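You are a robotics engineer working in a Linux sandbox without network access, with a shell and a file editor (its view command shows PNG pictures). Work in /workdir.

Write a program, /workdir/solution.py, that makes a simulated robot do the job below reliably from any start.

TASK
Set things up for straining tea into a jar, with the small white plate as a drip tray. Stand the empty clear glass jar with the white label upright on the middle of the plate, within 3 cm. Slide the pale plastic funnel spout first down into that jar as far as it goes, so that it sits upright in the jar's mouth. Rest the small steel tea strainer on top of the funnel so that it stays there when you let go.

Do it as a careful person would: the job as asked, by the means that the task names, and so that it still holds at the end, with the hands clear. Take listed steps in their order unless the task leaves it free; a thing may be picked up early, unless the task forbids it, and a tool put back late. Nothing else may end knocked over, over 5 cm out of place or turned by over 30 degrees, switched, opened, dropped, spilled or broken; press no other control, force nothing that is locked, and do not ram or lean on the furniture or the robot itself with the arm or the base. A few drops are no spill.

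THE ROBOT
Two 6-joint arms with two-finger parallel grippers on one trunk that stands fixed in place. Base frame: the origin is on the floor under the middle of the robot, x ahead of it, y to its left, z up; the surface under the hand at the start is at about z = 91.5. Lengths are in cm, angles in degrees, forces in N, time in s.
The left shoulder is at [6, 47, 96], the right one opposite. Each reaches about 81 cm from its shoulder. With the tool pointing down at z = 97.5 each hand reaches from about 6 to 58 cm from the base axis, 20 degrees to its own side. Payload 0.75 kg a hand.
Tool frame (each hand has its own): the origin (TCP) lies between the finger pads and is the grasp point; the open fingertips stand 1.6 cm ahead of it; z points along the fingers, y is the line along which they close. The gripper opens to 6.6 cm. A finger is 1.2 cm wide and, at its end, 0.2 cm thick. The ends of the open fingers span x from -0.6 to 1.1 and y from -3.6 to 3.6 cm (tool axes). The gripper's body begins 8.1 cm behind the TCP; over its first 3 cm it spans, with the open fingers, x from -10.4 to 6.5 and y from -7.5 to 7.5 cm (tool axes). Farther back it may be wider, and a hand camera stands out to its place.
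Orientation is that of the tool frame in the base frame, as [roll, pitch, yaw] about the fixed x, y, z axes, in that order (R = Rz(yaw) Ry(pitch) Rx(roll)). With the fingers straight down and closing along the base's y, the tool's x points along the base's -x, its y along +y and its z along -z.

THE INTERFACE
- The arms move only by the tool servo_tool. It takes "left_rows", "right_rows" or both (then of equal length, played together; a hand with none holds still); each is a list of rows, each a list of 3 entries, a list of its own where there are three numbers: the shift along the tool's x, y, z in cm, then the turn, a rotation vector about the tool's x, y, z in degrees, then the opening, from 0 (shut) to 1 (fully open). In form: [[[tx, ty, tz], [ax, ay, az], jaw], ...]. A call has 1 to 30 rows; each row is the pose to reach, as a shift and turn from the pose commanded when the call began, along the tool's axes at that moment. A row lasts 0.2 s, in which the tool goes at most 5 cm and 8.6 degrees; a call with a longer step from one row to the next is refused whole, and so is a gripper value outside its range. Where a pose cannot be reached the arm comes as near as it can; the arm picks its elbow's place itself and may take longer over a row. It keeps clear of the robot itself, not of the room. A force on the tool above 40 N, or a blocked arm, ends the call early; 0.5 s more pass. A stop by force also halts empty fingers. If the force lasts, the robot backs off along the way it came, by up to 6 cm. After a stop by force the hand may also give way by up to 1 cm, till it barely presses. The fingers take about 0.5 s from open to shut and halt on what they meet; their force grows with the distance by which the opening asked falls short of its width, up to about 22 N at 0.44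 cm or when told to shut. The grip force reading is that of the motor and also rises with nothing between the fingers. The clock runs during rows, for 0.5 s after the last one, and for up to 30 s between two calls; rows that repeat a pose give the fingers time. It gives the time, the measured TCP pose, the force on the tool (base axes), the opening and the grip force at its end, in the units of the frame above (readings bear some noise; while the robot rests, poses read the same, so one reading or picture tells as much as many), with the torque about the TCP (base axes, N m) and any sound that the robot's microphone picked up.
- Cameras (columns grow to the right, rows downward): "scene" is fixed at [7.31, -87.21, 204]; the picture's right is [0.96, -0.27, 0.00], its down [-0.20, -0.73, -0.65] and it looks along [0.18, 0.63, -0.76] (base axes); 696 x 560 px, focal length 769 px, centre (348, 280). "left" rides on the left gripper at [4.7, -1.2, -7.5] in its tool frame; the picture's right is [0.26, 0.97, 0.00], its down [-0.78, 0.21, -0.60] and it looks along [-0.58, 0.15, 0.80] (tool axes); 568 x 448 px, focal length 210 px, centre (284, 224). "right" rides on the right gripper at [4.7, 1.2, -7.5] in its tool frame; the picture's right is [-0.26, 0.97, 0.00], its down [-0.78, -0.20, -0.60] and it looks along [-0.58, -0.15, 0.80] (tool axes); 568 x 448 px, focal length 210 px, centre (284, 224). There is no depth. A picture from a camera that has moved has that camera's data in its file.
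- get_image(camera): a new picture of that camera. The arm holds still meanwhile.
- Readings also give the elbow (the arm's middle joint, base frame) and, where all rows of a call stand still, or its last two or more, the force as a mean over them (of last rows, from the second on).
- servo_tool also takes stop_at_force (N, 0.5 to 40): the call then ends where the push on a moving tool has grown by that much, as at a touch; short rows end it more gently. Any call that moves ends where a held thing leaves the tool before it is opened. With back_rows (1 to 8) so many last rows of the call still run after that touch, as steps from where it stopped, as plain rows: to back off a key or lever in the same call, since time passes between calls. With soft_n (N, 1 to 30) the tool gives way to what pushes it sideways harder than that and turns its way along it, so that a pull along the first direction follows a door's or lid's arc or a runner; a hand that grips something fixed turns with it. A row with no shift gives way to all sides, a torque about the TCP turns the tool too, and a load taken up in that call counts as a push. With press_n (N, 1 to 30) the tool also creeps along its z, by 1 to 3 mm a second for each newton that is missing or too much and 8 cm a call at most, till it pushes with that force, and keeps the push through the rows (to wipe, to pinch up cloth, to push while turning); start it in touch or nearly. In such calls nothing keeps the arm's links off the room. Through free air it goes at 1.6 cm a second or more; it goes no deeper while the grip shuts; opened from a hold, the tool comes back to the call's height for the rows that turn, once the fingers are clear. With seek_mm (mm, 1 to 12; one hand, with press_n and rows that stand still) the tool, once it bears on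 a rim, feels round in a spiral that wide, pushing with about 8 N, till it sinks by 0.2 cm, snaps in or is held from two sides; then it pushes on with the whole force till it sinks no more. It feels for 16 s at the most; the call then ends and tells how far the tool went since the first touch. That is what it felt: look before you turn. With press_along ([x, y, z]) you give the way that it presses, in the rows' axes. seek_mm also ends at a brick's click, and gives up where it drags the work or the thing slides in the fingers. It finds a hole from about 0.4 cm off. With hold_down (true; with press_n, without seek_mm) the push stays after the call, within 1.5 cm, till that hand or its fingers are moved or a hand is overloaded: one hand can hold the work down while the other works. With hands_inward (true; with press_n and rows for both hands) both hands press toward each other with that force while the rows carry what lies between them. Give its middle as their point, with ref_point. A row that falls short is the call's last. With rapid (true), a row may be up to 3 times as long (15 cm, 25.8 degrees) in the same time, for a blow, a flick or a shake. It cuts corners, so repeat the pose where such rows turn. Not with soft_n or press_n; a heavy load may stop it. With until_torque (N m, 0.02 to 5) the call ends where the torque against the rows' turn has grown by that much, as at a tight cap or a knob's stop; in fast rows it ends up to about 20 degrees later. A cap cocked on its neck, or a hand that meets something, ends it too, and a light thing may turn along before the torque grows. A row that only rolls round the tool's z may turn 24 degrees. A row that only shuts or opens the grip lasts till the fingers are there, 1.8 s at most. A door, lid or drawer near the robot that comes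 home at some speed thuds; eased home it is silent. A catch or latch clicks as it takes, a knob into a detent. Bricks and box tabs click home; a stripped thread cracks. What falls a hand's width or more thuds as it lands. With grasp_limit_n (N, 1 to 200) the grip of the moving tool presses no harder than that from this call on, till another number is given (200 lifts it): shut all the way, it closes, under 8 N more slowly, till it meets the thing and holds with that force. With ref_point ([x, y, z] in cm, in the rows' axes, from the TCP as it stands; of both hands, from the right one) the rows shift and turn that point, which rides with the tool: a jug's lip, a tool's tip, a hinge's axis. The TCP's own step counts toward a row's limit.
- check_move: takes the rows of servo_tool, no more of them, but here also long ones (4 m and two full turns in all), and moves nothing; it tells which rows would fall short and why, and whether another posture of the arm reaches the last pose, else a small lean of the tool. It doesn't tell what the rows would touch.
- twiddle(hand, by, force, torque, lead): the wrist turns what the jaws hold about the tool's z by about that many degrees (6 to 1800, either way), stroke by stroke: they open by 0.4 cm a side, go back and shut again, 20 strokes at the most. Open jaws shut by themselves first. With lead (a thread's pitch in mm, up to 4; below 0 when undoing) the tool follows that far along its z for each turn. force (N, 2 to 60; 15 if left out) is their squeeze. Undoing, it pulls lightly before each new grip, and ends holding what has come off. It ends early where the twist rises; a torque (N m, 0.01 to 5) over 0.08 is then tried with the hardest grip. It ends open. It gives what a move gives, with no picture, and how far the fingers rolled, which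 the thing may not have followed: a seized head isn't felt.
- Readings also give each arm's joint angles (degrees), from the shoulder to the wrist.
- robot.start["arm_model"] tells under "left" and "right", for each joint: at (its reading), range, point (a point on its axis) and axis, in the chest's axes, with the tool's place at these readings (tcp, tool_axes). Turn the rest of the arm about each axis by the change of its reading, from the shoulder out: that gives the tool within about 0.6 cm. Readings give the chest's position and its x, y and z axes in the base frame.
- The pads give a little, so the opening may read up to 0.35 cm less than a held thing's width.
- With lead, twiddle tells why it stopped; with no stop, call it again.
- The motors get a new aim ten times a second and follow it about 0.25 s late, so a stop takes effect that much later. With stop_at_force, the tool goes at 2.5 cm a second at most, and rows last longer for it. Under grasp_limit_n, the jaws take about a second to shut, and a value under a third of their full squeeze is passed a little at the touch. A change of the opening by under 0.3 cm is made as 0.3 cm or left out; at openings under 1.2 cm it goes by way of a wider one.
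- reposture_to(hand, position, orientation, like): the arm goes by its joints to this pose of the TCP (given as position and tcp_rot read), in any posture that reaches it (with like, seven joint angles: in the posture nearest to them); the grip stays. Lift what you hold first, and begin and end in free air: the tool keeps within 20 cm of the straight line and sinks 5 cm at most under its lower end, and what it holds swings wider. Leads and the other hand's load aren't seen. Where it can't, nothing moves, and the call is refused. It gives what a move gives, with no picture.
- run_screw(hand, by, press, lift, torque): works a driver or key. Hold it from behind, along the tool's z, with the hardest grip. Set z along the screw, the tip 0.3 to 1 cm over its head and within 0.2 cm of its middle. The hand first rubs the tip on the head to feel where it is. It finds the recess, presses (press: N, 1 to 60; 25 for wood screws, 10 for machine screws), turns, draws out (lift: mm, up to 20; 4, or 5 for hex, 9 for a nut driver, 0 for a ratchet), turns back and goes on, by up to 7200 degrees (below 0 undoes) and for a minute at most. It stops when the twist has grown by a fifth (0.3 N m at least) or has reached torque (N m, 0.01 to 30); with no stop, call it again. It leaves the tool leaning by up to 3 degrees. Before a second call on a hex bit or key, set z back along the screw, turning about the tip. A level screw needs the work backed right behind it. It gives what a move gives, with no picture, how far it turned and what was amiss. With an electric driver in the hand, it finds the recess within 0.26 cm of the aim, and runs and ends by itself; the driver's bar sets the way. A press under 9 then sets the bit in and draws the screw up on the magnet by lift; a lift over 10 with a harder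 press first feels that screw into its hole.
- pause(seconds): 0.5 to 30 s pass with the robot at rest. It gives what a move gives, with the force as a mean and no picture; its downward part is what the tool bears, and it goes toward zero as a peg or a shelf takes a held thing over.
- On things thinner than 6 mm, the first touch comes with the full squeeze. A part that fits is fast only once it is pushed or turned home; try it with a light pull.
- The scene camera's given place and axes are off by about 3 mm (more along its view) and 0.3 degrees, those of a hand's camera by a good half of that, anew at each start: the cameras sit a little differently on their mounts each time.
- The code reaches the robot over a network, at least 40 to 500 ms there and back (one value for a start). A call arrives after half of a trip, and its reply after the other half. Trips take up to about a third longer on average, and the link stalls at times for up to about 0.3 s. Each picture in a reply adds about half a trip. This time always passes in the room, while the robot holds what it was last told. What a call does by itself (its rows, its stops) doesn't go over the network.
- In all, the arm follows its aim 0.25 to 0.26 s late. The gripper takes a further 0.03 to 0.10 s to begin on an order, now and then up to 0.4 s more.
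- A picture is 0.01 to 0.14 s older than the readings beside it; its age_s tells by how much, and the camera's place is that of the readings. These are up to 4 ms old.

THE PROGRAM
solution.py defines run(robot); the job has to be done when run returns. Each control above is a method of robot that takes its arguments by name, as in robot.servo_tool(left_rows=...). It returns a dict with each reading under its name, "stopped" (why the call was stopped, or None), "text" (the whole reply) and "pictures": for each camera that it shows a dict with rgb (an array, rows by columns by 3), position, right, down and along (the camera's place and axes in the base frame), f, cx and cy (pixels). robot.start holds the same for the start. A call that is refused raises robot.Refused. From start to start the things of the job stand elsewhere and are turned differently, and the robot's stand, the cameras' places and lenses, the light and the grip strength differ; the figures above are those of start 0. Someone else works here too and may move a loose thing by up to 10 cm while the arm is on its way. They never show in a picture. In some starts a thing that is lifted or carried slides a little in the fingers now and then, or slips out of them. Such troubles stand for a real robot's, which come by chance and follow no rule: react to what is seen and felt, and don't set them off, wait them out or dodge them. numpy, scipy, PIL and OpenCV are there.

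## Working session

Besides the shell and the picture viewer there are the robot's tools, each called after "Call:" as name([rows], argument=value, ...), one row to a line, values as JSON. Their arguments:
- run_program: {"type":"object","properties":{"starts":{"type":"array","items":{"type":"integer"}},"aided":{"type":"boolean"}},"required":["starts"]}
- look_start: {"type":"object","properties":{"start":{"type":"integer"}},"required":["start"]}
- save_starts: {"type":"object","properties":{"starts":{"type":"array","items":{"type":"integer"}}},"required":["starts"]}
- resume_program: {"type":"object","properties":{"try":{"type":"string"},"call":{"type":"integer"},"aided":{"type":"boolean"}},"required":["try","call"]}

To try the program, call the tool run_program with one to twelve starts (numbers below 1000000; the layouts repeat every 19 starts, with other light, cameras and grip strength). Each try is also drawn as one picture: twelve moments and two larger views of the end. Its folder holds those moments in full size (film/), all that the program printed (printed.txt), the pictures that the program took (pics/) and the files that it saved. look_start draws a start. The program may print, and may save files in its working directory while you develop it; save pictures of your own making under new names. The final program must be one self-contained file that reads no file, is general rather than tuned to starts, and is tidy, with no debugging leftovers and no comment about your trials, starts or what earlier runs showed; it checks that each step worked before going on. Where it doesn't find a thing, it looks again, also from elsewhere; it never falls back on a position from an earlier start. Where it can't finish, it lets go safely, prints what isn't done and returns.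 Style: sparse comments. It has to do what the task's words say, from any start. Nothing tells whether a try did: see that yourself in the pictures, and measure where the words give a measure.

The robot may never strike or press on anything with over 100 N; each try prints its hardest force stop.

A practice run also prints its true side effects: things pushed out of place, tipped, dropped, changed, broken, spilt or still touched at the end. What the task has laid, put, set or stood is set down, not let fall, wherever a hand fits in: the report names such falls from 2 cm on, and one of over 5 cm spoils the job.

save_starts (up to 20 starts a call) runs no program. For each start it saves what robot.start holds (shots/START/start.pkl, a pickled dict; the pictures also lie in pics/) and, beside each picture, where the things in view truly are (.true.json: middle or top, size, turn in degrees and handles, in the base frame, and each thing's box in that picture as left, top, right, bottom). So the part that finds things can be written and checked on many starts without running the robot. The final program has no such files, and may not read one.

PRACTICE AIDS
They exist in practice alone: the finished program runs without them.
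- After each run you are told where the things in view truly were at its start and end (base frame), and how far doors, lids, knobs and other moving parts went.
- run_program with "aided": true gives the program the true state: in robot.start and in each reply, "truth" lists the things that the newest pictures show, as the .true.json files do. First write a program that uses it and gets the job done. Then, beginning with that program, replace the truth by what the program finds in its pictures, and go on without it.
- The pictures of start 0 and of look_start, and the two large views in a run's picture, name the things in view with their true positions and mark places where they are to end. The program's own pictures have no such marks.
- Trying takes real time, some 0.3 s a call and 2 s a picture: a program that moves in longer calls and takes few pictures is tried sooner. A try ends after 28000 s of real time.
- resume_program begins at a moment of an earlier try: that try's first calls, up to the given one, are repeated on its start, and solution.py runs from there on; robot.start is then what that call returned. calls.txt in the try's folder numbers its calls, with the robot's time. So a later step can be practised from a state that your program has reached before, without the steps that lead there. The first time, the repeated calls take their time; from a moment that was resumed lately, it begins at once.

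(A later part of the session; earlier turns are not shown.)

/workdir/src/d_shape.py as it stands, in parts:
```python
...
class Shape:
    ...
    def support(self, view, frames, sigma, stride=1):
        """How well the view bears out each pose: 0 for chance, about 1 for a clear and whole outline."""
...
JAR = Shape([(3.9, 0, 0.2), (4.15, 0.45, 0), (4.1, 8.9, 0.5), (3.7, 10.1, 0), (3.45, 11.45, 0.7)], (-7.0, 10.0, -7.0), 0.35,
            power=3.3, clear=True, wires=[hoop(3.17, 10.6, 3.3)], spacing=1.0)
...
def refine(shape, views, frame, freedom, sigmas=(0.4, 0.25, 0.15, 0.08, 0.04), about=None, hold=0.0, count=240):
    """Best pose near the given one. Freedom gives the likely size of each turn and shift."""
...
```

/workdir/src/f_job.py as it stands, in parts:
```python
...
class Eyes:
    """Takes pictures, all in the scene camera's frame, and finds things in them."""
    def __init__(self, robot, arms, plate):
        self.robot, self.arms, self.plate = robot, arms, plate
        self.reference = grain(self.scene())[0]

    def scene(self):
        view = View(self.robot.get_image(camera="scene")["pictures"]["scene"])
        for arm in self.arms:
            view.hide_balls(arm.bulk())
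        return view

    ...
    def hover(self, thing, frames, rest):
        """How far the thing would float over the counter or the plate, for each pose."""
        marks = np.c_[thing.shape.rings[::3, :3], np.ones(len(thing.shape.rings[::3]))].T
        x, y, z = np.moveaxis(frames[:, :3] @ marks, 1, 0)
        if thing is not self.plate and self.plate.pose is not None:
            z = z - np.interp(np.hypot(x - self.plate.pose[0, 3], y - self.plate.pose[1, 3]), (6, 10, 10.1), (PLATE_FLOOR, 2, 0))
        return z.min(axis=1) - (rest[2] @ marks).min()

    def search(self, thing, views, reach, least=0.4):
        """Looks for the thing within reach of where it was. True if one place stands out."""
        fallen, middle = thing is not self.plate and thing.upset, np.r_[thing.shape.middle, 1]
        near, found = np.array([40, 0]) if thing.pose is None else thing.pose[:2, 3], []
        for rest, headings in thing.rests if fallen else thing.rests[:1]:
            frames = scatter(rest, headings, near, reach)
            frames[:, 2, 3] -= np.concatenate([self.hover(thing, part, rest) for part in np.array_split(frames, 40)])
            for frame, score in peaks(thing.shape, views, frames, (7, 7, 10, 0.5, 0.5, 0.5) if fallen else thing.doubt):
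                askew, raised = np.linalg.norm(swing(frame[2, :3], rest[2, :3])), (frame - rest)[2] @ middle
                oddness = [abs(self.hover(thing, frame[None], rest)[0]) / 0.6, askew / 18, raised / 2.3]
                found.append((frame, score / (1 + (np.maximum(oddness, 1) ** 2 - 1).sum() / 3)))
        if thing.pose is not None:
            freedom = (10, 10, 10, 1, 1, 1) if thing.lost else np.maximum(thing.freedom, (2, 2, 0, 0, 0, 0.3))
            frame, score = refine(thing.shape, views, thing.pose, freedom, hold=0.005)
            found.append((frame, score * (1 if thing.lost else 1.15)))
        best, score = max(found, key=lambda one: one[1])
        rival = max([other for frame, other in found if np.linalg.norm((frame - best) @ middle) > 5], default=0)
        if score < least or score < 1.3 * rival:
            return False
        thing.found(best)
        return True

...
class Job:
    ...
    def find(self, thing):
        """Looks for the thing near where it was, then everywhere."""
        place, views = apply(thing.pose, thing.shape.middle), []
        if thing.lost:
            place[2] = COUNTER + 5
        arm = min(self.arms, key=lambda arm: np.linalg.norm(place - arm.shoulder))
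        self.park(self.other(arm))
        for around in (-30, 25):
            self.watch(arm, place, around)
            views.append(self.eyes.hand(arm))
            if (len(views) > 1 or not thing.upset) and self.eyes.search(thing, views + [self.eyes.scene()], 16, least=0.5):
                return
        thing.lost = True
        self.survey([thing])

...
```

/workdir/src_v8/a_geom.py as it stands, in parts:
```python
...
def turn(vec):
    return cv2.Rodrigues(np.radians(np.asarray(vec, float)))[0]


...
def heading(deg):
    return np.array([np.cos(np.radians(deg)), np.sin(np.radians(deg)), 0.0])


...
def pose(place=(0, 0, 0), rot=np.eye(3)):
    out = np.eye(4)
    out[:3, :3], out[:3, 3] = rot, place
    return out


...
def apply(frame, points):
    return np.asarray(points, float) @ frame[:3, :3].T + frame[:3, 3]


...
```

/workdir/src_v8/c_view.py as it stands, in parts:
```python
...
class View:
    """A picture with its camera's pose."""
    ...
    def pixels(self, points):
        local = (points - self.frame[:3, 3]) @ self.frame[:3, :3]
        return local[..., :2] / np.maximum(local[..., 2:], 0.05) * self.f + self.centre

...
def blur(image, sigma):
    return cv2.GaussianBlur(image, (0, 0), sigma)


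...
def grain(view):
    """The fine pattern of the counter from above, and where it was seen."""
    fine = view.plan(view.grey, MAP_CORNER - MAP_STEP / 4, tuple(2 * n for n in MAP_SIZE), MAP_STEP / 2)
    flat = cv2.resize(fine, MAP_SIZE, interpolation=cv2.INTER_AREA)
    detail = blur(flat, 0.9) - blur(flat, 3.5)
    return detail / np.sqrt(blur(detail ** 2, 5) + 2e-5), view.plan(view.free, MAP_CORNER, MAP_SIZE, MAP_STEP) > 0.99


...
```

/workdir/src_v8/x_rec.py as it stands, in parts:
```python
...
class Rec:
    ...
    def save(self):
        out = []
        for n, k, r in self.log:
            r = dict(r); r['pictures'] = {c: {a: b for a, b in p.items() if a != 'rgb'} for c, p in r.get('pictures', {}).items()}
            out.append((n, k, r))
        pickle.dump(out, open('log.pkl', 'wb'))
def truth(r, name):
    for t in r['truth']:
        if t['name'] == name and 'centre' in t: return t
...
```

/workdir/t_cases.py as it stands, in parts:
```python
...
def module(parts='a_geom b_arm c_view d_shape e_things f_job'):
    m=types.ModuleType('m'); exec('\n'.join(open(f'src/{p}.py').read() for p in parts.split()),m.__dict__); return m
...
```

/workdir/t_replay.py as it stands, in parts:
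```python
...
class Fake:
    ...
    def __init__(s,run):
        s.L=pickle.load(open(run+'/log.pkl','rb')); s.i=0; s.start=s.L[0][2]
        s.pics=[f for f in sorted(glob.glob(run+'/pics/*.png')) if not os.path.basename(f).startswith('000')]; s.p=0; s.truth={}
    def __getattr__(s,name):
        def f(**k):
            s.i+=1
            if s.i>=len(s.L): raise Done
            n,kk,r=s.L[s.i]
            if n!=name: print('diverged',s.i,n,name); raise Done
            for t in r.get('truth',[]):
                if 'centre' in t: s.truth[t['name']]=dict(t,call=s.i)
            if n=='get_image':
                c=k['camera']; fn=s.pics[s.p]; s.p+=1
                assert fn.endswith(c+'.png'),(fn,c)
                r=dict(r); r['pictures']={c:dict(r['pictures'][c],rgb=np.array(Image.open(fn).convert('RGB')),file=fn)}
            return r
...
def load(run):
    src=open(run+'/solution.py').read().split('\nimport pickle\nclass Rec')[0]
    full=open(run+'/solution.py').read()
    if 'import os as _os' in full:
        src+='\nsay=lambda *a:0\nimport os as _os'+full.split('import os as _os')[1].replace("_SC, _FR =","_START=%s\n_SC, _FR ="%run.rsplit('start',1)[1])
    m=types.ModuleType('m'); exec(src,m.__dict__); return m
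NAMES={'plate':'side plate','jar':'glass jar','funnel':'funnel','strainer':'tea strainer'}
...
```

Call:
run_program(starts=[17,28,42,135,2632,4110], aided=true)

```text
start 17: the program ran to its end; ended at 307 s after 133 calls; force stops 0; side effects: none; picture: runs/052_start17/film.png
truly, at the start (base frame, cm): glass jar middle [52.0, 17.1, 96.7], turned -96.0 degrees; side plate middle [46.0, 0.0, 92.0], turned -90.0 degrees; funnel middle [51.0, -18.0, 99.0], turned -90.0 degrees; tea strainer middle [40.3, 27.4, 93.4], turned -99.0 degrees; front left ring knob middle [36.4, -45.2, 81.2], turned to 0.0 degrees (shut 0.0, open 180.0); front right ring knob middle [36.4, -52.4, 81.2], turned to 0.0 degrees (shut 0.0, open 180.0); rear left ring knob middle [36.4, -59.6, 81.2], turned to 0.0 degrees (shut 0.0, open 180.0); scouring sponge middle [58.0, 31.0, 92.4]; rear right ring knob middle [36.4, -66.8, 81.2], turned to 0.0 degrees (shut 0.0, open 180.0); tumbler middle [51.0, -18.0, 95.6], turned -90.0 degrees; apricot middle [64.3, 31.6, 94.9], turned -90.0 degrees; tomato middle [67.0, 35.8, 95.5], turned 160.0 degrees; oven heat knob middle [36.4, -74.0, 81.2], turned to 0.0 degrees (shut 0.0, open 220.0)
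truly, at the end (base frame, cm): glass jar middle [45.8, 0.1, 97.3], turned -126.0 degrees; side plate middle [46.0, 0.0, 92.0], turned -90.0 degrees; funnel middle [45.9, 0.1, 99.6], turned -93.0 degrees; glass jar top [45.8, 0.1, 92.0], turned -126.0 degrees; tea strainer middle [42.8, 3.5, 106.4], turned -49.0 degrees; rear left ring knob middle [36.4, -59.6, 81.2], turned to 0.0 degrees (shut 0.0, open 180.0); rear right ring knob middle [36.4, -66.8, 81.2], turned to 0.0 degrees (shut 0.0, open 180.0); front right ring knob middle [36.4, -52.4, 81.2], turned to 0.0 degrees (shut 0.0, open 180.0); oven heat knob middle [36.4, -74.0, 81.2], turned to 0.0 degrees (shut 0.0, open 220.0); front left ring knob middle [36.4, -45.2, 81.2], turned to 0.0 degrees (shut 0.0, open 180.0); oven lamp knob middle [36.4, -81.2, 81.2], turned to 0.0 degrees (shut 0.0, open 60.0)
truly, parts that move: front left ring knob turns from 0 (shut) to 180 (open) degrees: 0 at the start, 0 to 0 on the way, 0 at the end; front right ring knob turns from 0 (shut) to 180 (open) degrees: 0 at the start, 0 to 0 on the way, 0 at the end; rear left ring knob turns from 0 (shut) to 180 (open) degrees: 0 at the start, 0 to 0 on the way, 0 at the end; rear right ring knob turns from 0 (shut) to 180 (open) degrees: 0 at the start, 0 to 0 on the way, 0 at the end; oven heat knob turns from 0 (shut) to 220 (open) degrees: 0 at the start, 0 to 0 on the way, 0 at the end; oven lamp knob turns from 0 (shut) to 60 (open) degrees: 0 at the start, 0 to 0 on the way, 0 at the end; utensil drawer slides from 0 (shut) to 370 (open) mm: 0 at the start, 0 to 0 on the way, 0 at the end; blender button slides from 0 (shut) to 2 (open) mm: -0 at the start, -0 to -0 on the way, -0 at the end
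tilts [0, 0, 2, 12]

start 28: the program ran to its end; ended at 278 s after 132 calls; force stops 0; side effects: none; picture: runs/052_start28/film.png
truly, at the start (base frame, cm): glass jar middle [47.2, 17.6, 96.7], turned 179.0 degrees; side plate middle [41.0, 0.0, 92.0], turned -90.0 degrees; funnel middle [46.0, -18.0, 99.0], turned -90.0 degrees; tea strainer middle [35.2, 25.5, 93.4], turned -96.0 degrees; front left ring knob middle [31.4, -45.2, 81.2], turned to 0.0 degrees (shut 0.0, open 180.0); front right ring knob middle [31.4, -52.4, 81.2], turned to 0.0 degrees (shut 0.0, open 180.0); rear left ring knob middle [31.4, -59.6, 81.2], turned to 0.0 degrees (shut 0.0, open 180.0); tumbler middle [46.0, -18.0, 95.6], turned -90.0 degrees; rear right ring knob middle [31.4, -66.8, 81.2], turned to 0.0 degrees (shut 0.0, open 180.0); blender plug middle [56.2, 5.7, 92.7], turned -58.0 degrees; scouring sponge middle [53.0, 31.0, 92.4]; tomato middle [60.4, 27.4, 95.4], turned 110.0 degrees; oven heat knob middle [31.4, -74.0, 81.2], turned to 0.0 degrees (shut 0.0, open 220.0); cooling rack middle [67.8, -64.7, 95.7], turned -90.0 degrees
truly, at the end (base frame, cm): glass jar middle [41.2, -0.1, 97.3], turned 170.0 degrees; side plate middle [41.0, 0.0, 92.0], turned -90.0 degrees; funnel middle [41.2, 0.2, 99.6], turned -72.0 degrees; glass jar top [41.2, -0.1, 92.0], turned 170.0 degrees; tea strainer middle [38.5, 3.0, 106.7], turned -50.0 degrees; rear left ring knob middle [31.4, -59.6, 81.2], turned to 0.0 degrees (shut 0.0, open 180.0); rear right ring knob middle [31.4, -66.8, 81.2], turned to 0.0 degrees (shut 0.0, open 180.0); front right ring knob middle [31.4, -52.4, 81.2], turned to 0.0 degrees (shut 0.0, open 180.0); oven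 heat knob middle [31.4, -74.0, 81.2], turned to 0.0 degrees (shut 0.0, open 220.0); front left ring knob middle [31.4, -45.2, 81.2], turned to 0.0 degrees (shut 0.0, open 180.0); oven lamp knob middle [31.4, -81.2, 81.2], turned to 0.0 degrees (shut 0.0, open 60.0)
truly, parts that move: front left ring knob turns from 0 (shut) to 180 (open) degrees: 0 at the start, 0 to 0 on the way, 0 at the end; front right ring knob turns from 0 (shut) to 180 (open) degrees: 0 at the start, 0 to 0 on the way, 0 at the end; rear left ring knob turns from 0 (shut) to 180 (open) degrees: 0 at the start, 0 to 0 on the way, 0 at the end; rear right ring knob turns from 0 (shut) to 180 (open) degrees: 0 at the start, 0 to 0 on the way, 0 at the end; oven heat knob turns from 0 (shut) to 220 (open) degrees: 0 at the start, 0 to 0 on the way, 0 at the end; oven lamp knob turns from 0 (shut) to 60 (open) degrees: 0 at the start, 0 to 0 on the way, 0 at the end; utensil drawer slides from 0 (shut) to 370 (open) mm: 0 at the start, 0 to 0 on the way, 0 at the end; blender button slides from 0 (shut) to 2 (open) mm: -0 at the start, -0 to -0 on the way, -0 at the end
tilts [0, 0, 3, 17]

start 42: the program ran to its end; ended at 309 s after 156 calls; force stops 0; side effects: none; picture: runs/052_start42/film.png
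truly, at the start (base frame, cm): glass jar middle [41.7, 23.8, 96.7], turned 91.0 degrees; side plate middle [32.9, 4.9, 92.0], turned -178.0 degrees; funnel middle [41.0, -13.0, 99.0], turned -90.0 degrees; glass jar top [41.7, 23.8, 91.4], turned 91.0 degrees; tea strainer middle [29.5, 26.4, 93.4], turned 72.0 degrees; blender plug middle [51.2, 10.7, 92.7], turned -58.0 degrees; scouring sponge middle [48.0, 36.0, 92.4]; tomato middle [65.7, 19.0, 112.0], turned 61.0 degrees; tomato middle [55.4, 32.4, 95.4], turned 110.0 degrees; tomato middle [66.0, 25.2, 112.2], turned 9.0 degrees; cooling rack middle [62.8, -59.7, 95.7], turned -90.0 degrees; lime middle [59.6, 26.2, 96.0], turned -89.0 degrees; apricot middle [54.3, 36.6, 94.9], turned -90.0 degrees; rye loaf middle [65.0, -59.6, 103.0]; salt lid middle [57.8, -6.2, 104.8], turned -142.0 degrees; enamel pan middle [63.1, -51.7, 94.9], turned 88.0 degrees
truly, at the end (base frame, cm): glass jar middle [33.0, 4.8, 97.3], turned 103.0 degrees; side plate middle [32.9, 4.9, 92.0], turned -178.0 degrees; funnel middle [32.8, 4.7, 99.6], turned -85.0 degrees; glass jar top [33.0, 4.8, 92.0], turned 103.0 degrees; tea strainer middle [29.0, 6.2, 106.6], turned -20.0 degrees; rear right ring knob middle [26.4, -61.8, 81.2], turned to 0.0 degrees (shut 0.0, open 180.0); rear left ring knob middle [26.4, -54.6, 81.2], turned to 0.0 degrees (shut 0.0, open 180.0); oven heat knob middle [26.4, -69.0, 81.2], turned to 0.0 degrees (shut 0.0, open 220.0); front right ring knob middle [26.4, -47.4, 81.2], turned to 0.0 degrees (shut 0.0, open 180.0); oven lamp knob middle [26.4, -76.2, 81.2], turned to 0.0 degrees (shut 0.0, open 60.0); front left ring knob middle [26.4, -40.2, 81.2], turned to 0.0 degrees (shut 0.0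, open 180.0); teapot lid middle [52.8, 76.6, 92.5], turned -80.0 degrees; scouring sponge middle [48.0, 36.0, 92.4]; cutlery drawer middle [46.1, 50.2, 77.5], slid to 0.0 (shut 0.0, open 37.0)
truly, parts that move: cutlery drawer slides from 0 (shut) to 370 (open) mm: 0 at the start, 0 to 0 on the way, 0 at the end; front left ring knob turns from 0 (shut) to 180 (open) degrees: 0 at the start, 0 to 0 on the way, 0 at the end; front right ring knob turns from 0 (shut) to 180 (open) degrees: 0 at the start, 0 to 0 on the way, 0 at the end; rear left ring knob turns from 0 (shut) to 180 (open) degrees: 0 at the start, 0 to 0 on the way, 0 at the end; utensil drawer slides from 0 (shut) to 370 (open) mm: 0 at the start, 0 to 0 on the way, 0 at the end; blender button slides from 0 (shut) to 2 (open) mm: -0 at the start, -0 to -0 on the way, -0 at the end; rear right ring knob turns from 0 (shut) to 180 (open) degrees: 0 at the start, 0 to 0 on the way, 0 at the end; oven heat knob turns from 0 (shut) to 220 (open) degrees: 0 at the start, 0 to 0 on the way, 0 at the end
Trying again: the jar slipped.
tilts [0, 0, 2, 15]

start 135: the program ran to its end; ended at 418 s after 198 calls; force stops 0; side effects: none; picture: runs/052_start135/film.png
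truly, at the start (base frame, cm): glass jar middle [43.1, 17.3, 96.7], turned 12.0 degrees; side plate middle [36.0, 0.0, 92.0], turned -90.0 degrees; funnel middle [41.0, -18.0, 99.0], turned -90.0 degrees; glass jar top [43.1, 17.3, 91.4], turned 12.0 degrees; tea strainer middle [29.7, 27.5, 93.4], turned -92.0 degrees; scouring sponge middle [48.0, 31.0, 92.4]; tomato middle [55.4, 27.4, 95.4], turned 110.0 degrees; blender plug middle [51.2, 5.7, 92.7], turned -58.0 degrees; tomato middle [66.0, 20.2, 112.2], turned 9.0 degrees; tomato middle [65.7, 14.0, 112.0], turned 61.0 degrees; apricot middle [54.3, 31.6, 94.9], turned -90.0 degrees; lime middle [59.6, 21.2, 96.0], turned -89.0 degrees; tumbler middle [41.0, -18.0, 95.6], turned -90.0 degrees; tomato middle [57.0, 35.8, 95.5], turned 160.0 degrees; tomato middle [68.5, 26.7, 112.1], turned -40.0 degrees; courgette middle [63.1, 13.2, 95.0], turned -90.0 degrees
truly, at the end (base frame, cm): glass jar middle [36.0, 0.1, 97.3], turned 10.0 degrees; side plate middle [36.0, 0.0, 92.0], turned -90.0 degrees; funnel middle [36.0, -0.2, 99.6], turned -92.0 degrees; glass jar top [36.0, 0.1, 92.0], turned 10.0 degrees; tea strainer middle [34.7, 4.0, 106.4], turned -70.0 degrees; rear left ring knob middle [26.4, -59.6, 81.2], turned to 0.0 degrees (shut 0.0, open 180.0); rear right ring knob middle [26.4, -66.8, 81.2], turned to 0.0 degrees (shut 0.0, open 180.0); front right ring knob middle [26.4, -52.4, 81.2], turned to 0.0 degrees (shut 0.0, open 180.0); oven heat knob middle [26.4, -74.0, 81.2], turned to 0.0 degrees (shut 0.0, open 220.0); front left ring knob middle [26.4, -45.2, 81.2], turned to 0.0 degrees (shut 0.0, open 180.0); oven lamp knob middle [26.4, -81.2, 81.2], turned to 0.0 degrees (shut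 0.0, open 60.0); teapot lid middle [52.8, 71.6, 92.5], turned -80.0 degrees
truly, parts that move: front left ring knob turns from 0 (shut) to 180 (open) degrees: 0 at the start, 0 to 0 on the way, 0 at the end; front right ring knob turns from 0 (shut) to 180 (open) degrees: 0 at the start, 0 to 0 on the way, 0 at the end; rear left ring knob turns from 0 (shut) to 180 (open) degrees: 0 at the start, 0 to 0 on the way, 0 at the end; utensil drawer slides from 0 (shut) to 370 (open) mm: 0 at the start, 0 to 0 on the way, 0 at the end; blender button slides from 0 (shut) to 2 (open) mm: -0 at the start, -0 to -0 on the way, -0 at the end; cutlery drawer slides from 0 (shut) to 370 (open) mm: 0 at the start, 0 to 0 on the way, 0 at the end; rear right ring knob turns from 0 (shut) to 180 (open) degrees: 0 at the start, 0 to 0 on the way, 0 at the end; oven heat knob turns from 0 (shut) to 220 (open) degrees: 0 at the start, 0 to 0 on the way, 0 at the end
Trying again: the strainer slipped.
tilts [0, 0, 3, 11]

start 2632: the program ran to its end; ended at 521 s after 192 calls; force stops 0; side effects: glass jar tipped; glass jar was dropped, not set down; picture: runs/052_start2632/film.png
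truly, at the start (base frame, cm): glass jar middle [48.2, 8.0, 96.7], turned -99.0 degrees; side plate middle [41.0, -10.0, 92.0], turned -90.0 degrees; funnel middle [46.0, -28.0, 99.0], turned -90.0 degrees; glass jar top [48.2, 8.0, 91.4], turned -99.0 degrees; tea strainer middle [33.3, 15.5, 93.4], turned -83.0 degrees; tumbler middle [46.0, -28.0, 95.6], turned -90.0 degrees; salt lid middle [62.8, -21.2, 104.8], turned -142.0 degrees; salt canister middle [62.8, -21.2, 98.1], turned -142.0 degrees; blender plug middle [56.2, -4.3, 92.7], turned -58.0 degrees; teapot lid middle [57.8, 61.6, 92.5], turned -80.0 degrees; scouring sponge middle [53.0, 21.0, 92.4]; tomato middle [62.0, 25.8, 95.5], turned 160.0 degrees; icing sugar tub middle [69.5, -19.7, 97.4], turned -120.0 degrees
truly, at the end (base frame, cm): glass jar middle [45.3, 11.9, 95.2], turned -11.0 degrees; side plate middle [41.0, -10.0, 92.0], turned -91.0 degrees; funnel middle [46.0, -28.0, 99.0], turned -90.0 degrees; glass jar top [44.9, 6.6, 95.1], turned -11.0 degrees; tea strainer middle [33.3, 15.5, 93.4], turned -83.0 degrees; front right ring knob middle [31.4, -62.4, 81.2], turned to 0.0 degrees (shut 0.0, open 180.0); front left ring knob middle [31.4, -55.2, 81.2], turned to 0.0 degrees (shut 0.0, open 180.0); rear left ring knob middle [31.4, -69.6, 81.2], turned to 0.0 degrees (shut 0.0, open 180.0); rear right ring knob middle [31.4, -76.8, 81.2], turned to 0.0 degrees (shut 0.0, open 180.0); oven heat knob middle [31.4, -84.0, 81.2], turned to 0.0 degrees (shut 0.0, open 220.0); teapot lid middle [57.8, 61.6, 92.5], turned -80.0 degrees; oven lamp knob middle [31.4, -91.2, 81.2], turned to 0.0 degrees (shut 0.0, open 60.0); tumbler middle [46.0, -28.0, 95.6], turned -90.0 degrees
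truly, parts that move: front right ring knob turns from 0 (shut) to 180 (open) degrees: 0 at the start, 0 to 0 on the way, 0 at the end; front left ring knob turns from 0 (shut) to 180 (open) degrees: 0 at the start, 0 to 0 on the way, 0 at the end; rear left ring knob turns from 0 (shut) to 180 (open) degrees: 0 at the start, 0 to 0 on the way, 0 at the end; rear right ring knob turns from 0 (shut) to 180 (open) degrees: 0 at the start, 0 to 0 on the way, 0 at the end; oven heat knob turns from 0 (shut) to 220 (open) degrees: 0 at the start, 0 to 0 on the way, 0 at the end; oven lamp knob turns from 0 (shut) to 60 (open) degrees: 0 at the start, 0 to 0 on the way, 0 at the end; utensil drawer slides from 0 (shut) to 370 (open) mm: 0 at the start, 0 to 0 on the way, 0 at the end; blender button slides from 0 (shut) to 2 (open) mm: -0 at the start, -0 to -0 on the way, -0 at the end
Trying again: the jar slipped.
Trying again: the jar is out of reach.
Trying again: the jar is out of reach.
Trying again: the jar is out of reach.
Trying again: the jar is out of reach.
Trying again: the jar is out of reach.
Trying again: the jar is out of reach.
Trying again: the jar is out of reach.
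Trying again: the jar is out of reach.
Stopping: the jar is out of reach.
Not done: the jar does not stand on the middle of the plate.
Not done: the funnel does not sit upright in the jar.
Not done: the strainer does not rest on the upright funnel.
tilts [0, 90, 0, 0]

start 4110: the program ran to its end; ended at 354 s after 167 calls; force stops 0; side effects: none; picture: runs/052_start4110/film.png
truly, at the start (base frame, cm): glass jar middle [45.3, 7.4, 96.7], turned 174.0 degrees; side plate middle [41.0, -10.0, 92.0], turned -90.0 degrees; funnel middle [46.0, -28.0, 99.0], turned -90.0 degrees; glass jar top [45.3, 7.4, 91.4], turned 174.0 degrees; tea strainer middle [33.5, 17.6, 93.4], turned -93.0 degrees; tumbler middle [46.0, -28.0, 95.6], turned -90.0 degrees; salt lid middle [62.8, -21.2, 104.8], turned -142.0 degrees; teapot lid middle [57.8, 61.6, 92.5], turned -80.0 degrees; blender plug middle [56.2, -4.3, 92.7], turned -58.0 degrees; salt canister middle [62.8, -21.2, 98.1], turned -142.0 degrees; scouring sponge middle [53.0, 21.0, 92.4]
truly, at the end (base frame, cm): glass jar middle [41.0, -10.2, 97.3], turned -161.0 degrees; side plate middle [41.0, -10.0, 92.0], turned -90.0 degrees; funnel middle [41.1, -10.5, 99.6], turned -89.0 degrees; glass jar top [41.0, -10.2, 92.0], turned -161.0 degrees; tea strainer middle [38.3, -6.8, 106.3], turned -49.0 degrees; front right ring knob middle [31.4, -62.4, 81.2], turned to 0.0 degrees (shut 0.0, open 180.0); front left ring knob middle [31.4, -55.2, 81.2], turned to 0.0 degrees (shut 0.0, open 180.0); rear left ring knob middle [31.4, -69.6, 81.2], turned to 0.0 degrees (shut 0.0, open 180.0); rear right ring knob middle [31.4, -76.8, 81.2], turned to 0.0 degrees (shut 0.0, open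 180.0); oven heat knob middle [31.4, -84.0, 81.2], turned to 0.0 degrees (shut 0.0, open 220.0); teapot lid middle [57.8, 61.6, 92.5], turned -80.0 degrees
truly, parts that move: front right ring knob turns from 0 (shut) to 180 (open) degrees: 0 at the start, 0 to 0 on the way, 0 at the end; front left ring knob turns from 0 (shut) to 180 (open) degrees: 0 at the start, 0 to 0 on the way, 0 at the end; rear left ring knob turns from 0 (shut) to 180 (open) degrees: 0 at the start, 0 to 0 on the way, 0 at the end; rear right ring knob turns from 0 (shut) to 180 (open) degrees: 0 at the start, 0 to 0 on the way, 0 at the end; oven heat knob turns from 0 (shut) to 220 (open) degrees: 0 at the start, 0 to 0 on the way, 0 at the end; oven lamp knob turns from 0 (shut) to 60 (open) degrees: 0 at the start, 0 to 0 on the way, 0 at the end; utensil drawer slides from 0 (shut) to 370 (open) mm: 0 at the start, 0 to 0 on the way, 0 at the end; blender button slides from 0 (shut) to 2 (open) mm: -0 at the start, -0 to -0 on the way, -0 at the end
Trying again: the strainer slipped.
tilts [0, 0, 3, 11]
```

```bash
cd /workdir; n=$(grep -n "jar slipped" runs/052_start2632/log.txt | head -1 | cut -d: -f1); sed -n "$((n-6)),$((n+32))p" runs/052_start2632/log.txt | cut -c1-210
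```

```text
  in_hand True 0.24 [0.15 0.09] [0.24, -0.03, 0.17] jar [46.21  8.02 94.77] yaw -13 up [10. -1.] ask 11 | d [ 0.16 -0.17  0.07] yaw -96.0 tilt 11
go 39 left t83.8 n1 [ 44.91   8.6  108.97] err [-0.19  0.04  0.24] slack 2.8 F [-16.   8. -10.] o 0.34  
  pic 40 left 33 [ 1.07 -1.68  2.3  -0.24 -1.   -0.45]
  in_hand True 0.32 [0.15 0.17] [0.23, -0.02, 0.31] jar [46.07  7.98 97.46] yaw -6 up [10. -1.] ask 10 | d [ 0.1  -0.18  0.47] yaw -96.0 tilt 11
DROP jar 6 [ 42.88   2.73 107.65]
go 44 left t91.5 n7 [ 42.77   2.73 108.09] err [0.86 2.39 0.14] slack 3.9 F [ 15. -11.   1.] o 0.0  
!! MISHAP in move the jar slipped
GRIP 45 left 0.42 2.8 0.2
go 46 left t94.9 n1 [ 43.55   3.49 113.51] err [-0.26 -0.02  0.35] slack 1.7 F [-11.   5.  -9.] o 2.8  
go 47 left t97.3 n1 [ 43.58  10.04 113.39] err [-0.07 -0.09  0.17] slack 1.6 F [ 2. -1. -8.] o 6.59  
  pic 48 left 83 [-0.04 -2.43  1.74 -0.19 -1.08 -0.  ]
go 49 left t100.8 n1 [ 37.55   5.46 113.76] err [-0.31 -0.03  0.54] slack 2.7 F [-11.  18. -12.] o 6.59  
  pic 50 left 124 [-1.48 -2.39  0.39 -0.13 -1.16  0.06]
  search False [0.65, 0.62, 0.57, 0.45, 0.38, 0.3] [0.11 0.28 0.26] jar [44.49  2.25 96.64] yaw -1 up [ 8. -0.] ask 8 | d [-0.05 -9.65  7.09] yaw -11.0 tilt 90 3s
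go 52 left t106.5 n1 [ 31.06  20.66 115.54] err [-0.27  0.11 -0.09] slack 5.8 F [ 10. -12.   9.] o 6.59  
  pic 53 left 144 [-0.94 -2.77  0.86  0.04 -1.15 -0.33]
go 54 left t109.1 n1 [ 35.36  10.67 115.18] err [ 0.22 -0.04 -0.09] slack 2.8 F [-12.  16. -14.] o 6.59  
  pic 55 left 146 [-1.31 -2.58  0.8  -0.06 -1.09 -0.25]
go 56 left t111.5 n1 [ 30.58   1.55 114.23] err [0.12 0.02 0.09] slack 2.8 F [ -8.  18. -11.] o 6.59  
  pic 57 left 88 [-1.71 -2.23  0.75 -0.22 -1.29 -0.04]
go 58 left t117.1 n1 [ 17.61  59.36 109.09] err [-0.39 -0.64 -0.91] slack 5.9 F [-5. -7. -6.] o 6.59  
go 59 right t120.3 n1 [ 30.74 -39.66 115.77] err [-0.15 -0.52  0.15] slack 6.3 F [-8. -2. -9.] o 6.59  
  pic 60 right 125 [-1.58 -0.35 -1.3   0.1  -0.16 -0.07]
go 61 right t122.9 n1 [ 35.94 -28.87 115.69] err [-0.06  0.07  0.06] slack 6.7 F [ -9.  -7. -10.] o 6.59  
  pic 62 right 137 [-1.23 -0.49 -1.08  0.15 -0.34 -0.08]
go 63 right t125.7 n1 [ 33.51 -17.86 115.36] err [ 0.16 -0.08 -0.27] slack 6.0 F [-10. -13. -12.] o 6.59  
  pic 64 right 182 [-1.22 -0.55 -1.16  0.28 -0.38 -0.08]
go 65 right t130.9 n1 [ 17.98 -59.74 109.75] err [-0.02  0.26 -0.25] slack 5.4 F [-3.  5. -6.] o 6.59  
  search True [1.16, 1.05, 0.91, 0.86, 0.43, 0.3] [0.26 0.22 0.2  0.   0.01 0.29 0.19] jar [54.17 -4.33 96.89] yaw -142 up [ 51. -25.] ask 99 | d [ 13.92 -18.7    0.77] yaw -11.0 tilt 90 13s
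go 67 right t148.6 n1 [ 48.42  -8.8  110.73] err [ 0.27 -0.74 -0.85] slack 1.8 F [-15. -20. -13.] o 6.59  
  pic 68 right 91 [-0.43 -0.86 -0.7   0.06 -0.28 -0.08]
go 69 right t152.4 n1 [ 51.55 -20.11 118.33] err [-0.21  0.28  0.2 ] slack 1.3 F [-22.  -8. -17.] o 6.59  
  pic 70 right 89 [-1.19  0.72 -0.69  0.41 -0.36 -0.15]
  search False [0.57, 0.53, 0.51, 0.5, 0.47, 0.38] [0.25 0.09 0.24] jar [54.17 -4.33 96.89] yaw -142 up [ 51. -25.] ask 99 | d [ 13.92 -18.7    0.77] yaw -11.0 tilt 90 4s
go 72 right t163.1 n1 [ 18.1  -59.95 109.26] err [ 0.1   0.05 -0.74] slack 5.5 F [2. 1. 4.] o 6.59  
go 73 left t167.4 n1 [ 31.22  20.81 115.31] err [-0.11  0.26 -0.31] slack 5.7 F [ -8.  10. -12.] o 6.59  
  pic 74 left 151 [-0.93 -2.88  0.82  0.01 -1.17 -0.39]
go 75 left t170.0 n1 [ 35.11  10.77 115.05] err [-0.03  0.06 -0.22] slack 2.7 F [-11.  16. -14.] o 6.59  
  pic 76 left 145 [-1.33 -2.64  0.81 -0.09 -1.11 -0.27]
```

View /workdir/runs/052_start2632/film.png

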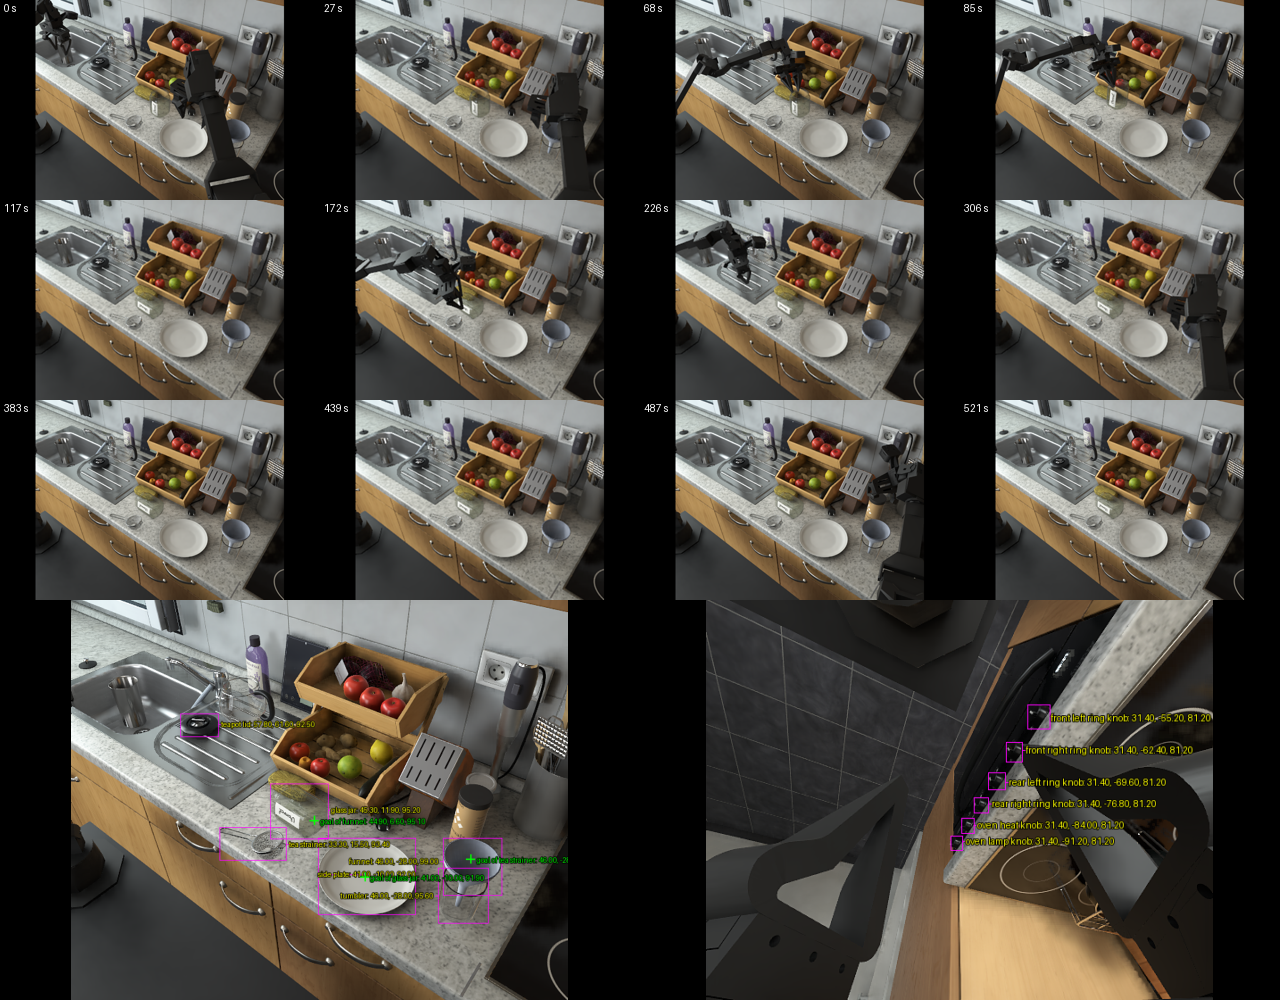

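```bash
cd /workdir && cat > t_r3.py <<'E'
"""Replays a logged run and stores the inputs of searches for upset things."""
from t_replay import *
import copy
run=sys.argv[1]; last=int(sys.argv[2]) if len(sys.argv)>2 else 9999; m=load(run); rb=Fake(run); out=[]
vi=m.View.__init__
def init(s,pic,*a,**k): vi(s,pic,*a,**k); s.pic={x:y for x,y in pic.items() if x!='rgb'}
m.View.__init__=init
old=m.Eyes.search
def search(s,thing,views,reach,least=0.4):
    if thing.upset and thing is not s.plate:
        out.append(dict(run=run,call=rb.i,name=thing.name,pose=thing.pose,lost=thing.lost,plate=s.plate.pose,reach=reach,least=least,truth=rb.truth.get(NAMES[thing.name]),
            views=[dict(pic=v.pic,frame=v.frame,free=np.packbits(v.free>0.5)) for v in views]))
    ok=old(s,thing,views,reach,least)
    if out and out[-1]['call']==rb.i: out[-1].update(ok=ok,out=thing.pose)
    if rb.i>last: raise Done
    return ok
m.Eyes.search=search
try: m.run(rb)
except Done: pass
os.makedirs('scases',exist_ok=True); pickle.dump(out,open('scases/'+os.path.basename(run)+'.pkl','wb')); print(run,len(out))
E
(python3 t_r3.py runs/052_start2632 90 & python3 t_r3.py runs/051_start2501 125; wait) 2>&1 | grep -v Trying
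cat > t_s3.py <<'E'
from t_cases import *
m=module()
for c in pickle.load(open('scases/052_start2632.pkl','rb'))[:3]:
    V=views(m,c); t=c['truth']; print(c['call'],t['centre'],t)
    mid=np.array([45.3,11.9,95.15]); h=86
    fr=m.pose(mid-5.7*m.heading(h),m.turn(m.UP*h)@m.turn([0,90,0]))
    f,s=m.refine(m.JAR,V,fr,(5,5,10,.7,.7,.3)); print(' true',s,m.apply(f,[0,0,5.7]),f[:3,2],np.array([m.JAR.support(v,f[None],.1)[0] for v in V]))
    print(' out',c['ok'],c['out'][:3,3],np.array([m.JAR.support(v,c['out'][None],.1)[0] for v in V]))
    if c['call']<70:
        ims=[]
        for v in V:
            im=v.rgb.copy()
            for p in v.pixels(m.apply(f,m.JAR.rings[:,:3])): cv2.circle(im,(int(p[0]),int(p[1])),1,(255,0,0),-1)
            ims.append(cv2.resize(im,(568,448)))
        while len(ims)%3: ims.append(ims[0]*0)
        Image.fromarray(np.vstack([np.hstack(ims[i:i+3]) for i in range(0,len(ims),3)])).save(f'pics/s{c["call"]}.png')
E
python3 t_s3.py
```

```text
runs/052_start2632 5
runs/051_start2501 14
51 [45.3, 11.9, 95.2] {'name': 'glass jar', 'centre': [45.3, 11.9, 95.2], 'size': [8.4, 8.4, 11.4], 'yaw': -11.0, 'tilt': 90, 'foot_top_z': [90.7, 99.6], 'call': 51}
 true 0.42074722 [45.43 11.82 95.07] [0.06 1.   0.04] [0.23 0.12 0.07]
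 out False [44.49  2.25 96.64] [-0.47 -0.34 -0.34]
66 [45.3, 11.9, 95.2] {'name': 'glass jar', 'centre': [45.3, 11.9, 95.2], 'size': [8.4, 8.4, 11.4], 'yaw': -11.0, 'tilt': 90, 'foot_top_z': [90.7, 99.6], 'call': 66}
 true 0.6192568 [45.45 11.81 94.98] [0.06 1.   0.03] [0.12 0.19 0.08 0.   0.12 0.   0.11]
 out True [54.17 -4.33 96.89] [0.26 0.22 0.2  0.   0.01 0.29 0.19]
71 [45.3, 11.9, 95.2] {'name': 'glass jar', 'centre': [45.3, 11.9, 95.2], 'size': [8.4, 8.4, 11.4], 'yaw': -11.0, 'tilt': 90, 'foot_top_z': [90.7, 99.6], 'call': 71}
 true 0.598041 [45.47 11.94 95.04] [0.07 1.   0.02] [0.   0.45 0.15]
 out False [54.17 -4.33 96.89] [ 0.07 -0.15  0.2 ]
```

View /workdir/pics/s51.png

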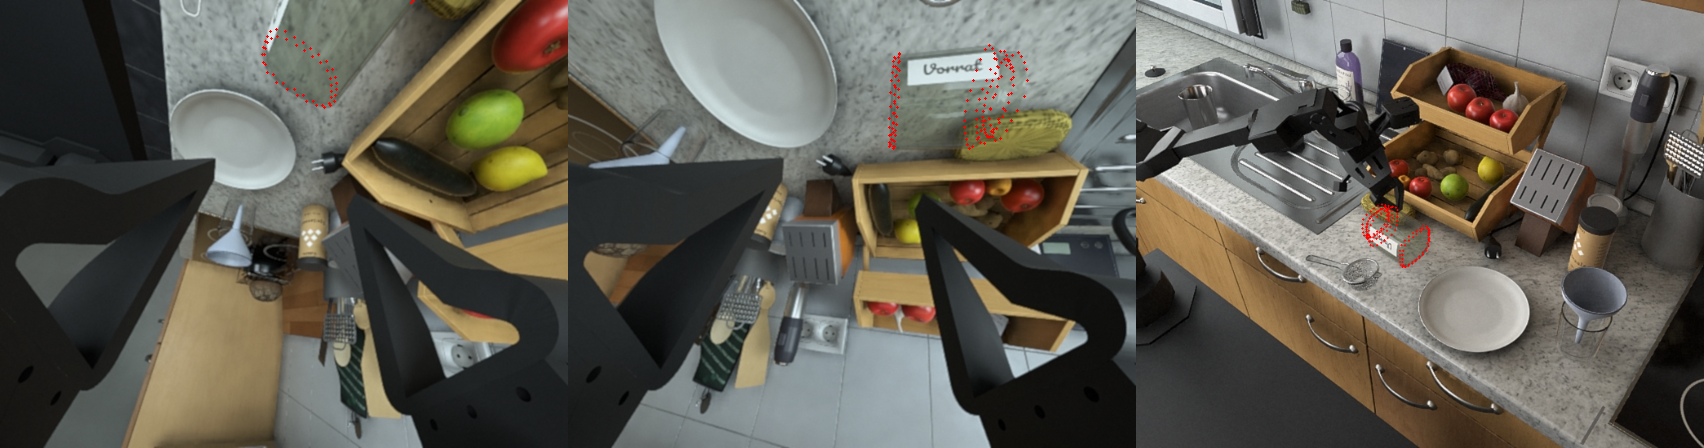

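```bash
cd /workdir && cat > t_s4.py <<'E'
from t_cases import *
m=module(); ims=[]
for f,idx in (('052_start2632',(0,1)),('051_start2501',(0,))):
    C=pickle.load(open(f'scases/{f}.pkl','rb'))
    first=sorted(p for p in glob.glob(f'runs/{f}/pics/*scene.png') if '/000' not in p)[0]
    ref=np.log(np.array(Image.open(first).convert('RGB')).astype(np.float32)+6)
    for i in idx:
        v=views(m,C[i])[-1]
        ch=m.blur(np.abs(m.blur(v.log-ref,1.5)).max(axis=2),3)
        print(np.percentile(ch,[10,50,75,90]), ch[tuple(v.pixels(np.array(C[i]['truth']['centre']))[::-1].astype(int))])
        ims.append(np.vstack([v.rgb,np.dstack([np.uint8(np.clip(ch/0.08,0,1)*255)]*3)]))
Image.fromarray(np.hstack(ims)).resize((1566,840)).save('pics/m.png')
E
python3 t_s4.py
```

```text
[0.01 0.02 0.05 0.1 ] 0.16581391
[0.01 0.01 0.02 0.03] 0.16413683
[0.02 0.03 0.06 0.3 ] 0.32160407
```

View /workdir/pics/m.png

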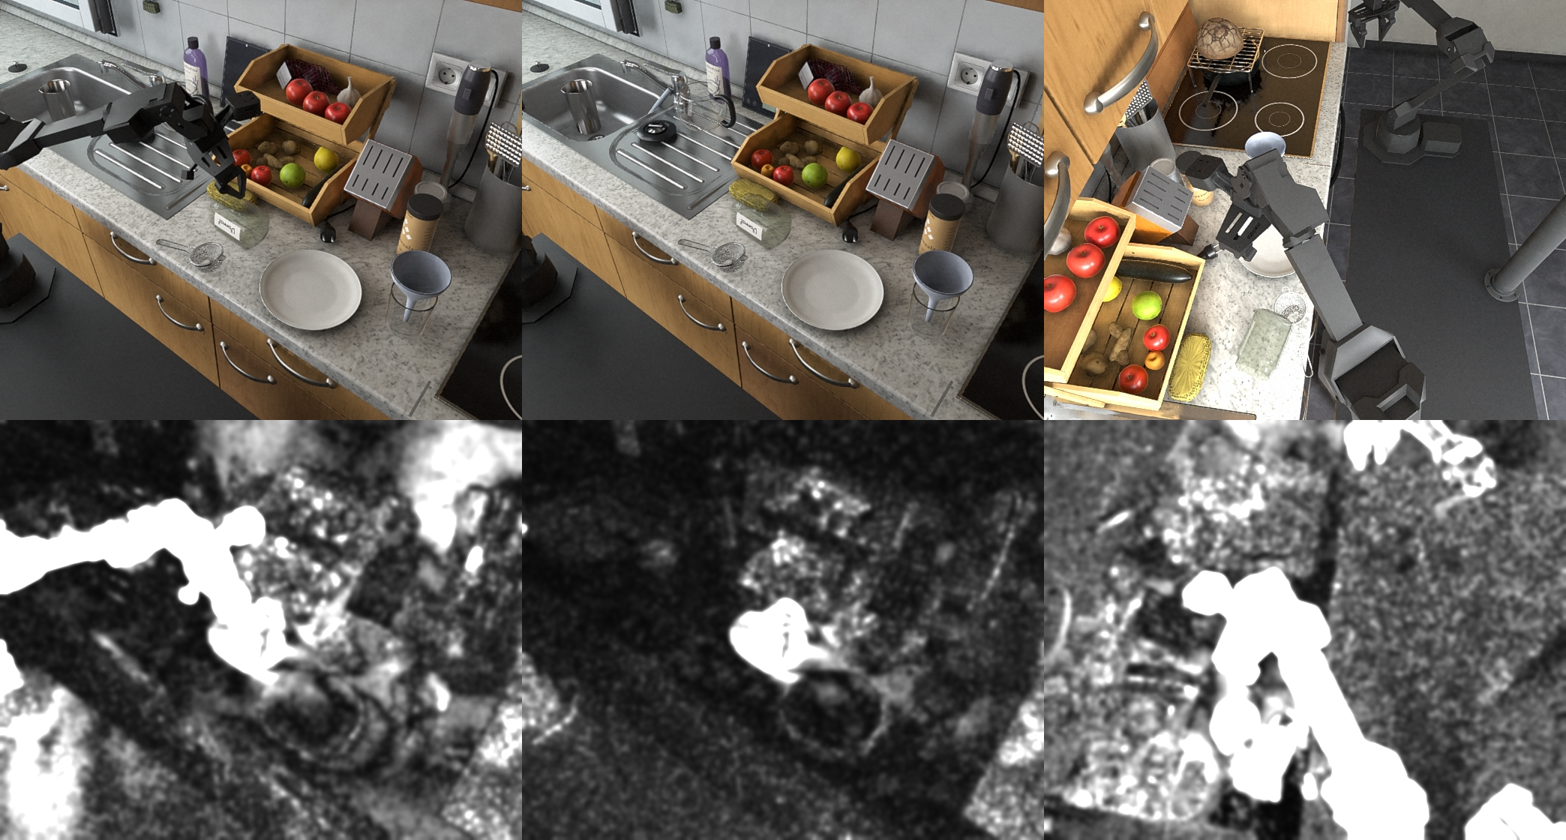

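```bash
cd /workdir && cat > t_s5.py <<'E'
from t_cases import *
import os
m=module(); N={'glass jar':'jar','funnel':'funnel','tea strainer':'strainer'}
def change(a,b):
    d=m.blur(np.float32(a)-b,1.0)
    return m.blur(np.abs(d-np.median(d)).max(axis=2),4)
res={k:[] for k in N}; bg=[]
for run in sorted(glob.glob('runs/0[345]*_start*')):
    if not os.path.exists(run+'/log.pkl'): continue
    L=pickle.load(open(run+'/log.pkl','rb')); P=[f for f in sorted(glob.glob(run+'/pics/*.png')) if not os.path.basename(f).startswith('000')]
    G=[(k['camera'],r) for n,k,r in L if n=='get_image']
    if len(G)!=len(P) or not G or 'truth' not in G[0][1] or G[0][0]!='scene' or len(G)<20: continue
    ref=np.array(Image.open(P[0]).convert('RGB')); home={t['name']:t for t in G[0][1]['truth']}; last={}
    for (cam,r),f in zip(G,P):
        if cam!='scene': continue
        for t in r['truth']:
            n=t['name']
            if n in N and n in home and np.linalg.norm(np.subtract(t['centre'],home[n]['centre'])[:2])>4 and t['foot_top_z'][0]<91.5 and last.get(n)!=t['centre']:
                last[n]=t['centre']; v=m.View(dict(r['pictures']['scene'],rgb=np.array(Image.open(f).convert('RGB')))); ch=change(v.rgb,ref)
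                c=np.array(t['centre'])
                if n=='tea strainer' and t['tilt']<30: c=c+4.7*m.heading(t['yaw'])+[0,0,.5]
                x=ch[tuple(v.pixels(c)[::-1].astype(int))]; res[n].append(round(float(x),1))
                g=v.pixels(np.c_[np.mgrid[25:62:2,-40:46:2].reshape(2,-1).T,np.full(19*43,95)]).astype(int); g=g[(g>=0).all(1)&(g<ch.shape[::-1]).all(1)]
                bg.append(np.percentile(ch[g[:,1],g[:,0]],[25,50,75]))
                if x<9: print(run,f[-14:],n,t['centre'],t['tilt'],x,bg[-1])
for k in res: print(k,sorted(res[k]))
print(np.percentile(bg,[10,50,90],axis=0))
E
time python3 t_s5.py
```

```text
Traceback (most recent call last):
  File "/workdir/t_s5.py", line 18, in <module>
    if n in N and n in home and np.linalg.norm(np.subtract(t['centre'],home[n]['centre'])[:2])>4 and t['foot_top_z'][0]<91.5 and last.get(n)!=t['centre']:
                                                                       ~~~~~~~^^^^^^^^^^
KeyError: 'centre'

real	0m0.932s
user	0m0.903s
sys	0m0.105s
```

```bash
cd /workdir && sed -i "s/home={t\['name'\]:t for t in G\[0\]\[1\]\['truth'\]}/home={t['name']:t for t in G[0][1]['truth'] if 'centre' in t}/; s/if n in N and n in home and/if n in N and n in home and 'centre' in t and/" t_s5.py && time python3 t_s5.py
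```

```text
runs/032_start4709 /150_scene.png tea strainer [16.2, 23.3, 2.4] 5 2.5107002 [ 1.34  3.91 14.27]
runs/051_start2613 /058_scene.png glass jar [45.7, 4.1, 97.5] 18 8.006084 [1.21 2.01 4.94]
glass jar [8.0, 12.2, 13.1, 13.4, 17.7, 23.4, 31.4, 37.2, 51.3, 51.7, 51.8, 56.1, 67.8, 92.3, 97.9]
funnel [32.3, 44.5, 46.0, 59.9, 59.9, 123.8]
tea strainer [2.5, 15.1, 21.1, 23.3, 25.2, 27.3, 28.1, 28.3, 48.9]
[[ 1.33  2.72  7.29]
 [ 2.2   5.06 21.14]
 [ 2.98  9.23 54.97]]
real	0m5.578s
user	0m4.931s
sys	0m0.373s
```

```bash
cd /workdir && python3 - <<'E'
def sub(p,a,b):
    s=open(p).read(); assert s.count(a)==1,(p,a,s.count(a)); open(p,'w').write(s.replace(a,b))
sub('src/f_job.py',"""        self.reference = grain(self.scene())[0]
""","""        first = self.scene()
        self.first, self.reference = first.rgb, grain(first)[0]
""")
sub('src/f_job.py',"""    def search(self, thing, views, reach, least=0.4):
        \"\"\"Looks for the thing within reach of where it was. True if one place stands out.\"\"\"
""","""    def possible(self, thing, frames, scene):
        \"\"\"Of the poses, those near the thing's home and those where the scene has changed since the start.\"\"\"
        shift = blur(np.float32(scene.rgb) - self.first, 1)
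        change = np.pad(blur(np.abs(shift - np.median(shift)).max(axis=2), 4), 1, constant_values=255)
        middle = np.r_[thing.shape.middle, 1]
        cols, rows = np.clip(scene.pixels(frames[:, :3] @ middle) + 1.5, 0, np.array(change.shape[::-1]) - 1).astype(int).T
        return frames[(change[rows, cols] > 5) | (np.linalg.norm((frames - thing.home)[:, :2] @ middle, axis=1) < 5)]

    def search(self, thing, views, reach, least=0.4):
        \"\"\"Looks for the thing within reach of where it was; the last view is the scene's. True if one place stands out.\"\"\"
""")
sub('src/f_job.py',"""            frames[:, 2, 3] -= np.concatenate([self.hover(thing, part, rest) for part in np.array_split(frames, 40)])
""","""            if thing.lost:
                frames = self.possible(thing, frames, views[-1])
            if not len(frames):
                continue
            frames[:, 2, 3] -= np.concatenate([self.hover(thing, part, rest) for part in np.array_split(frames, 40)])
""")
E
sed -i "s/lost=thing.lost,plate/lost=thing.lost,home=thing.home,plate/" t_r3.py
time (printf '%s\n' "052_start2632 90" "051_start2501 260" "032_start2302 80" "032_start2705 80" "032_start3507 200" "032_start4308 200" "051_start2404 100" "051_start2518 205" "051_start2609 80" "052_start42 80" "052_start135 200" "052_start4110 200" | xargs -P2 -L1 sh -c 'python3 t_r3.py runs/$0 $1 2>&1 | grep -v Trying | tail -1')
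```

```text
runs/052_start2632 5
runs/032_start2302 4
runs/032_start2705 1
runs/051_start2501 20
runs/032_start4308 2
runs/032_start3507 18
runs/051_start2404 2
runs/051_start2609 4
Still running in the background as job /tmp/bash_jobs.1000/3968baaf4ec9 (pid 3314).
```

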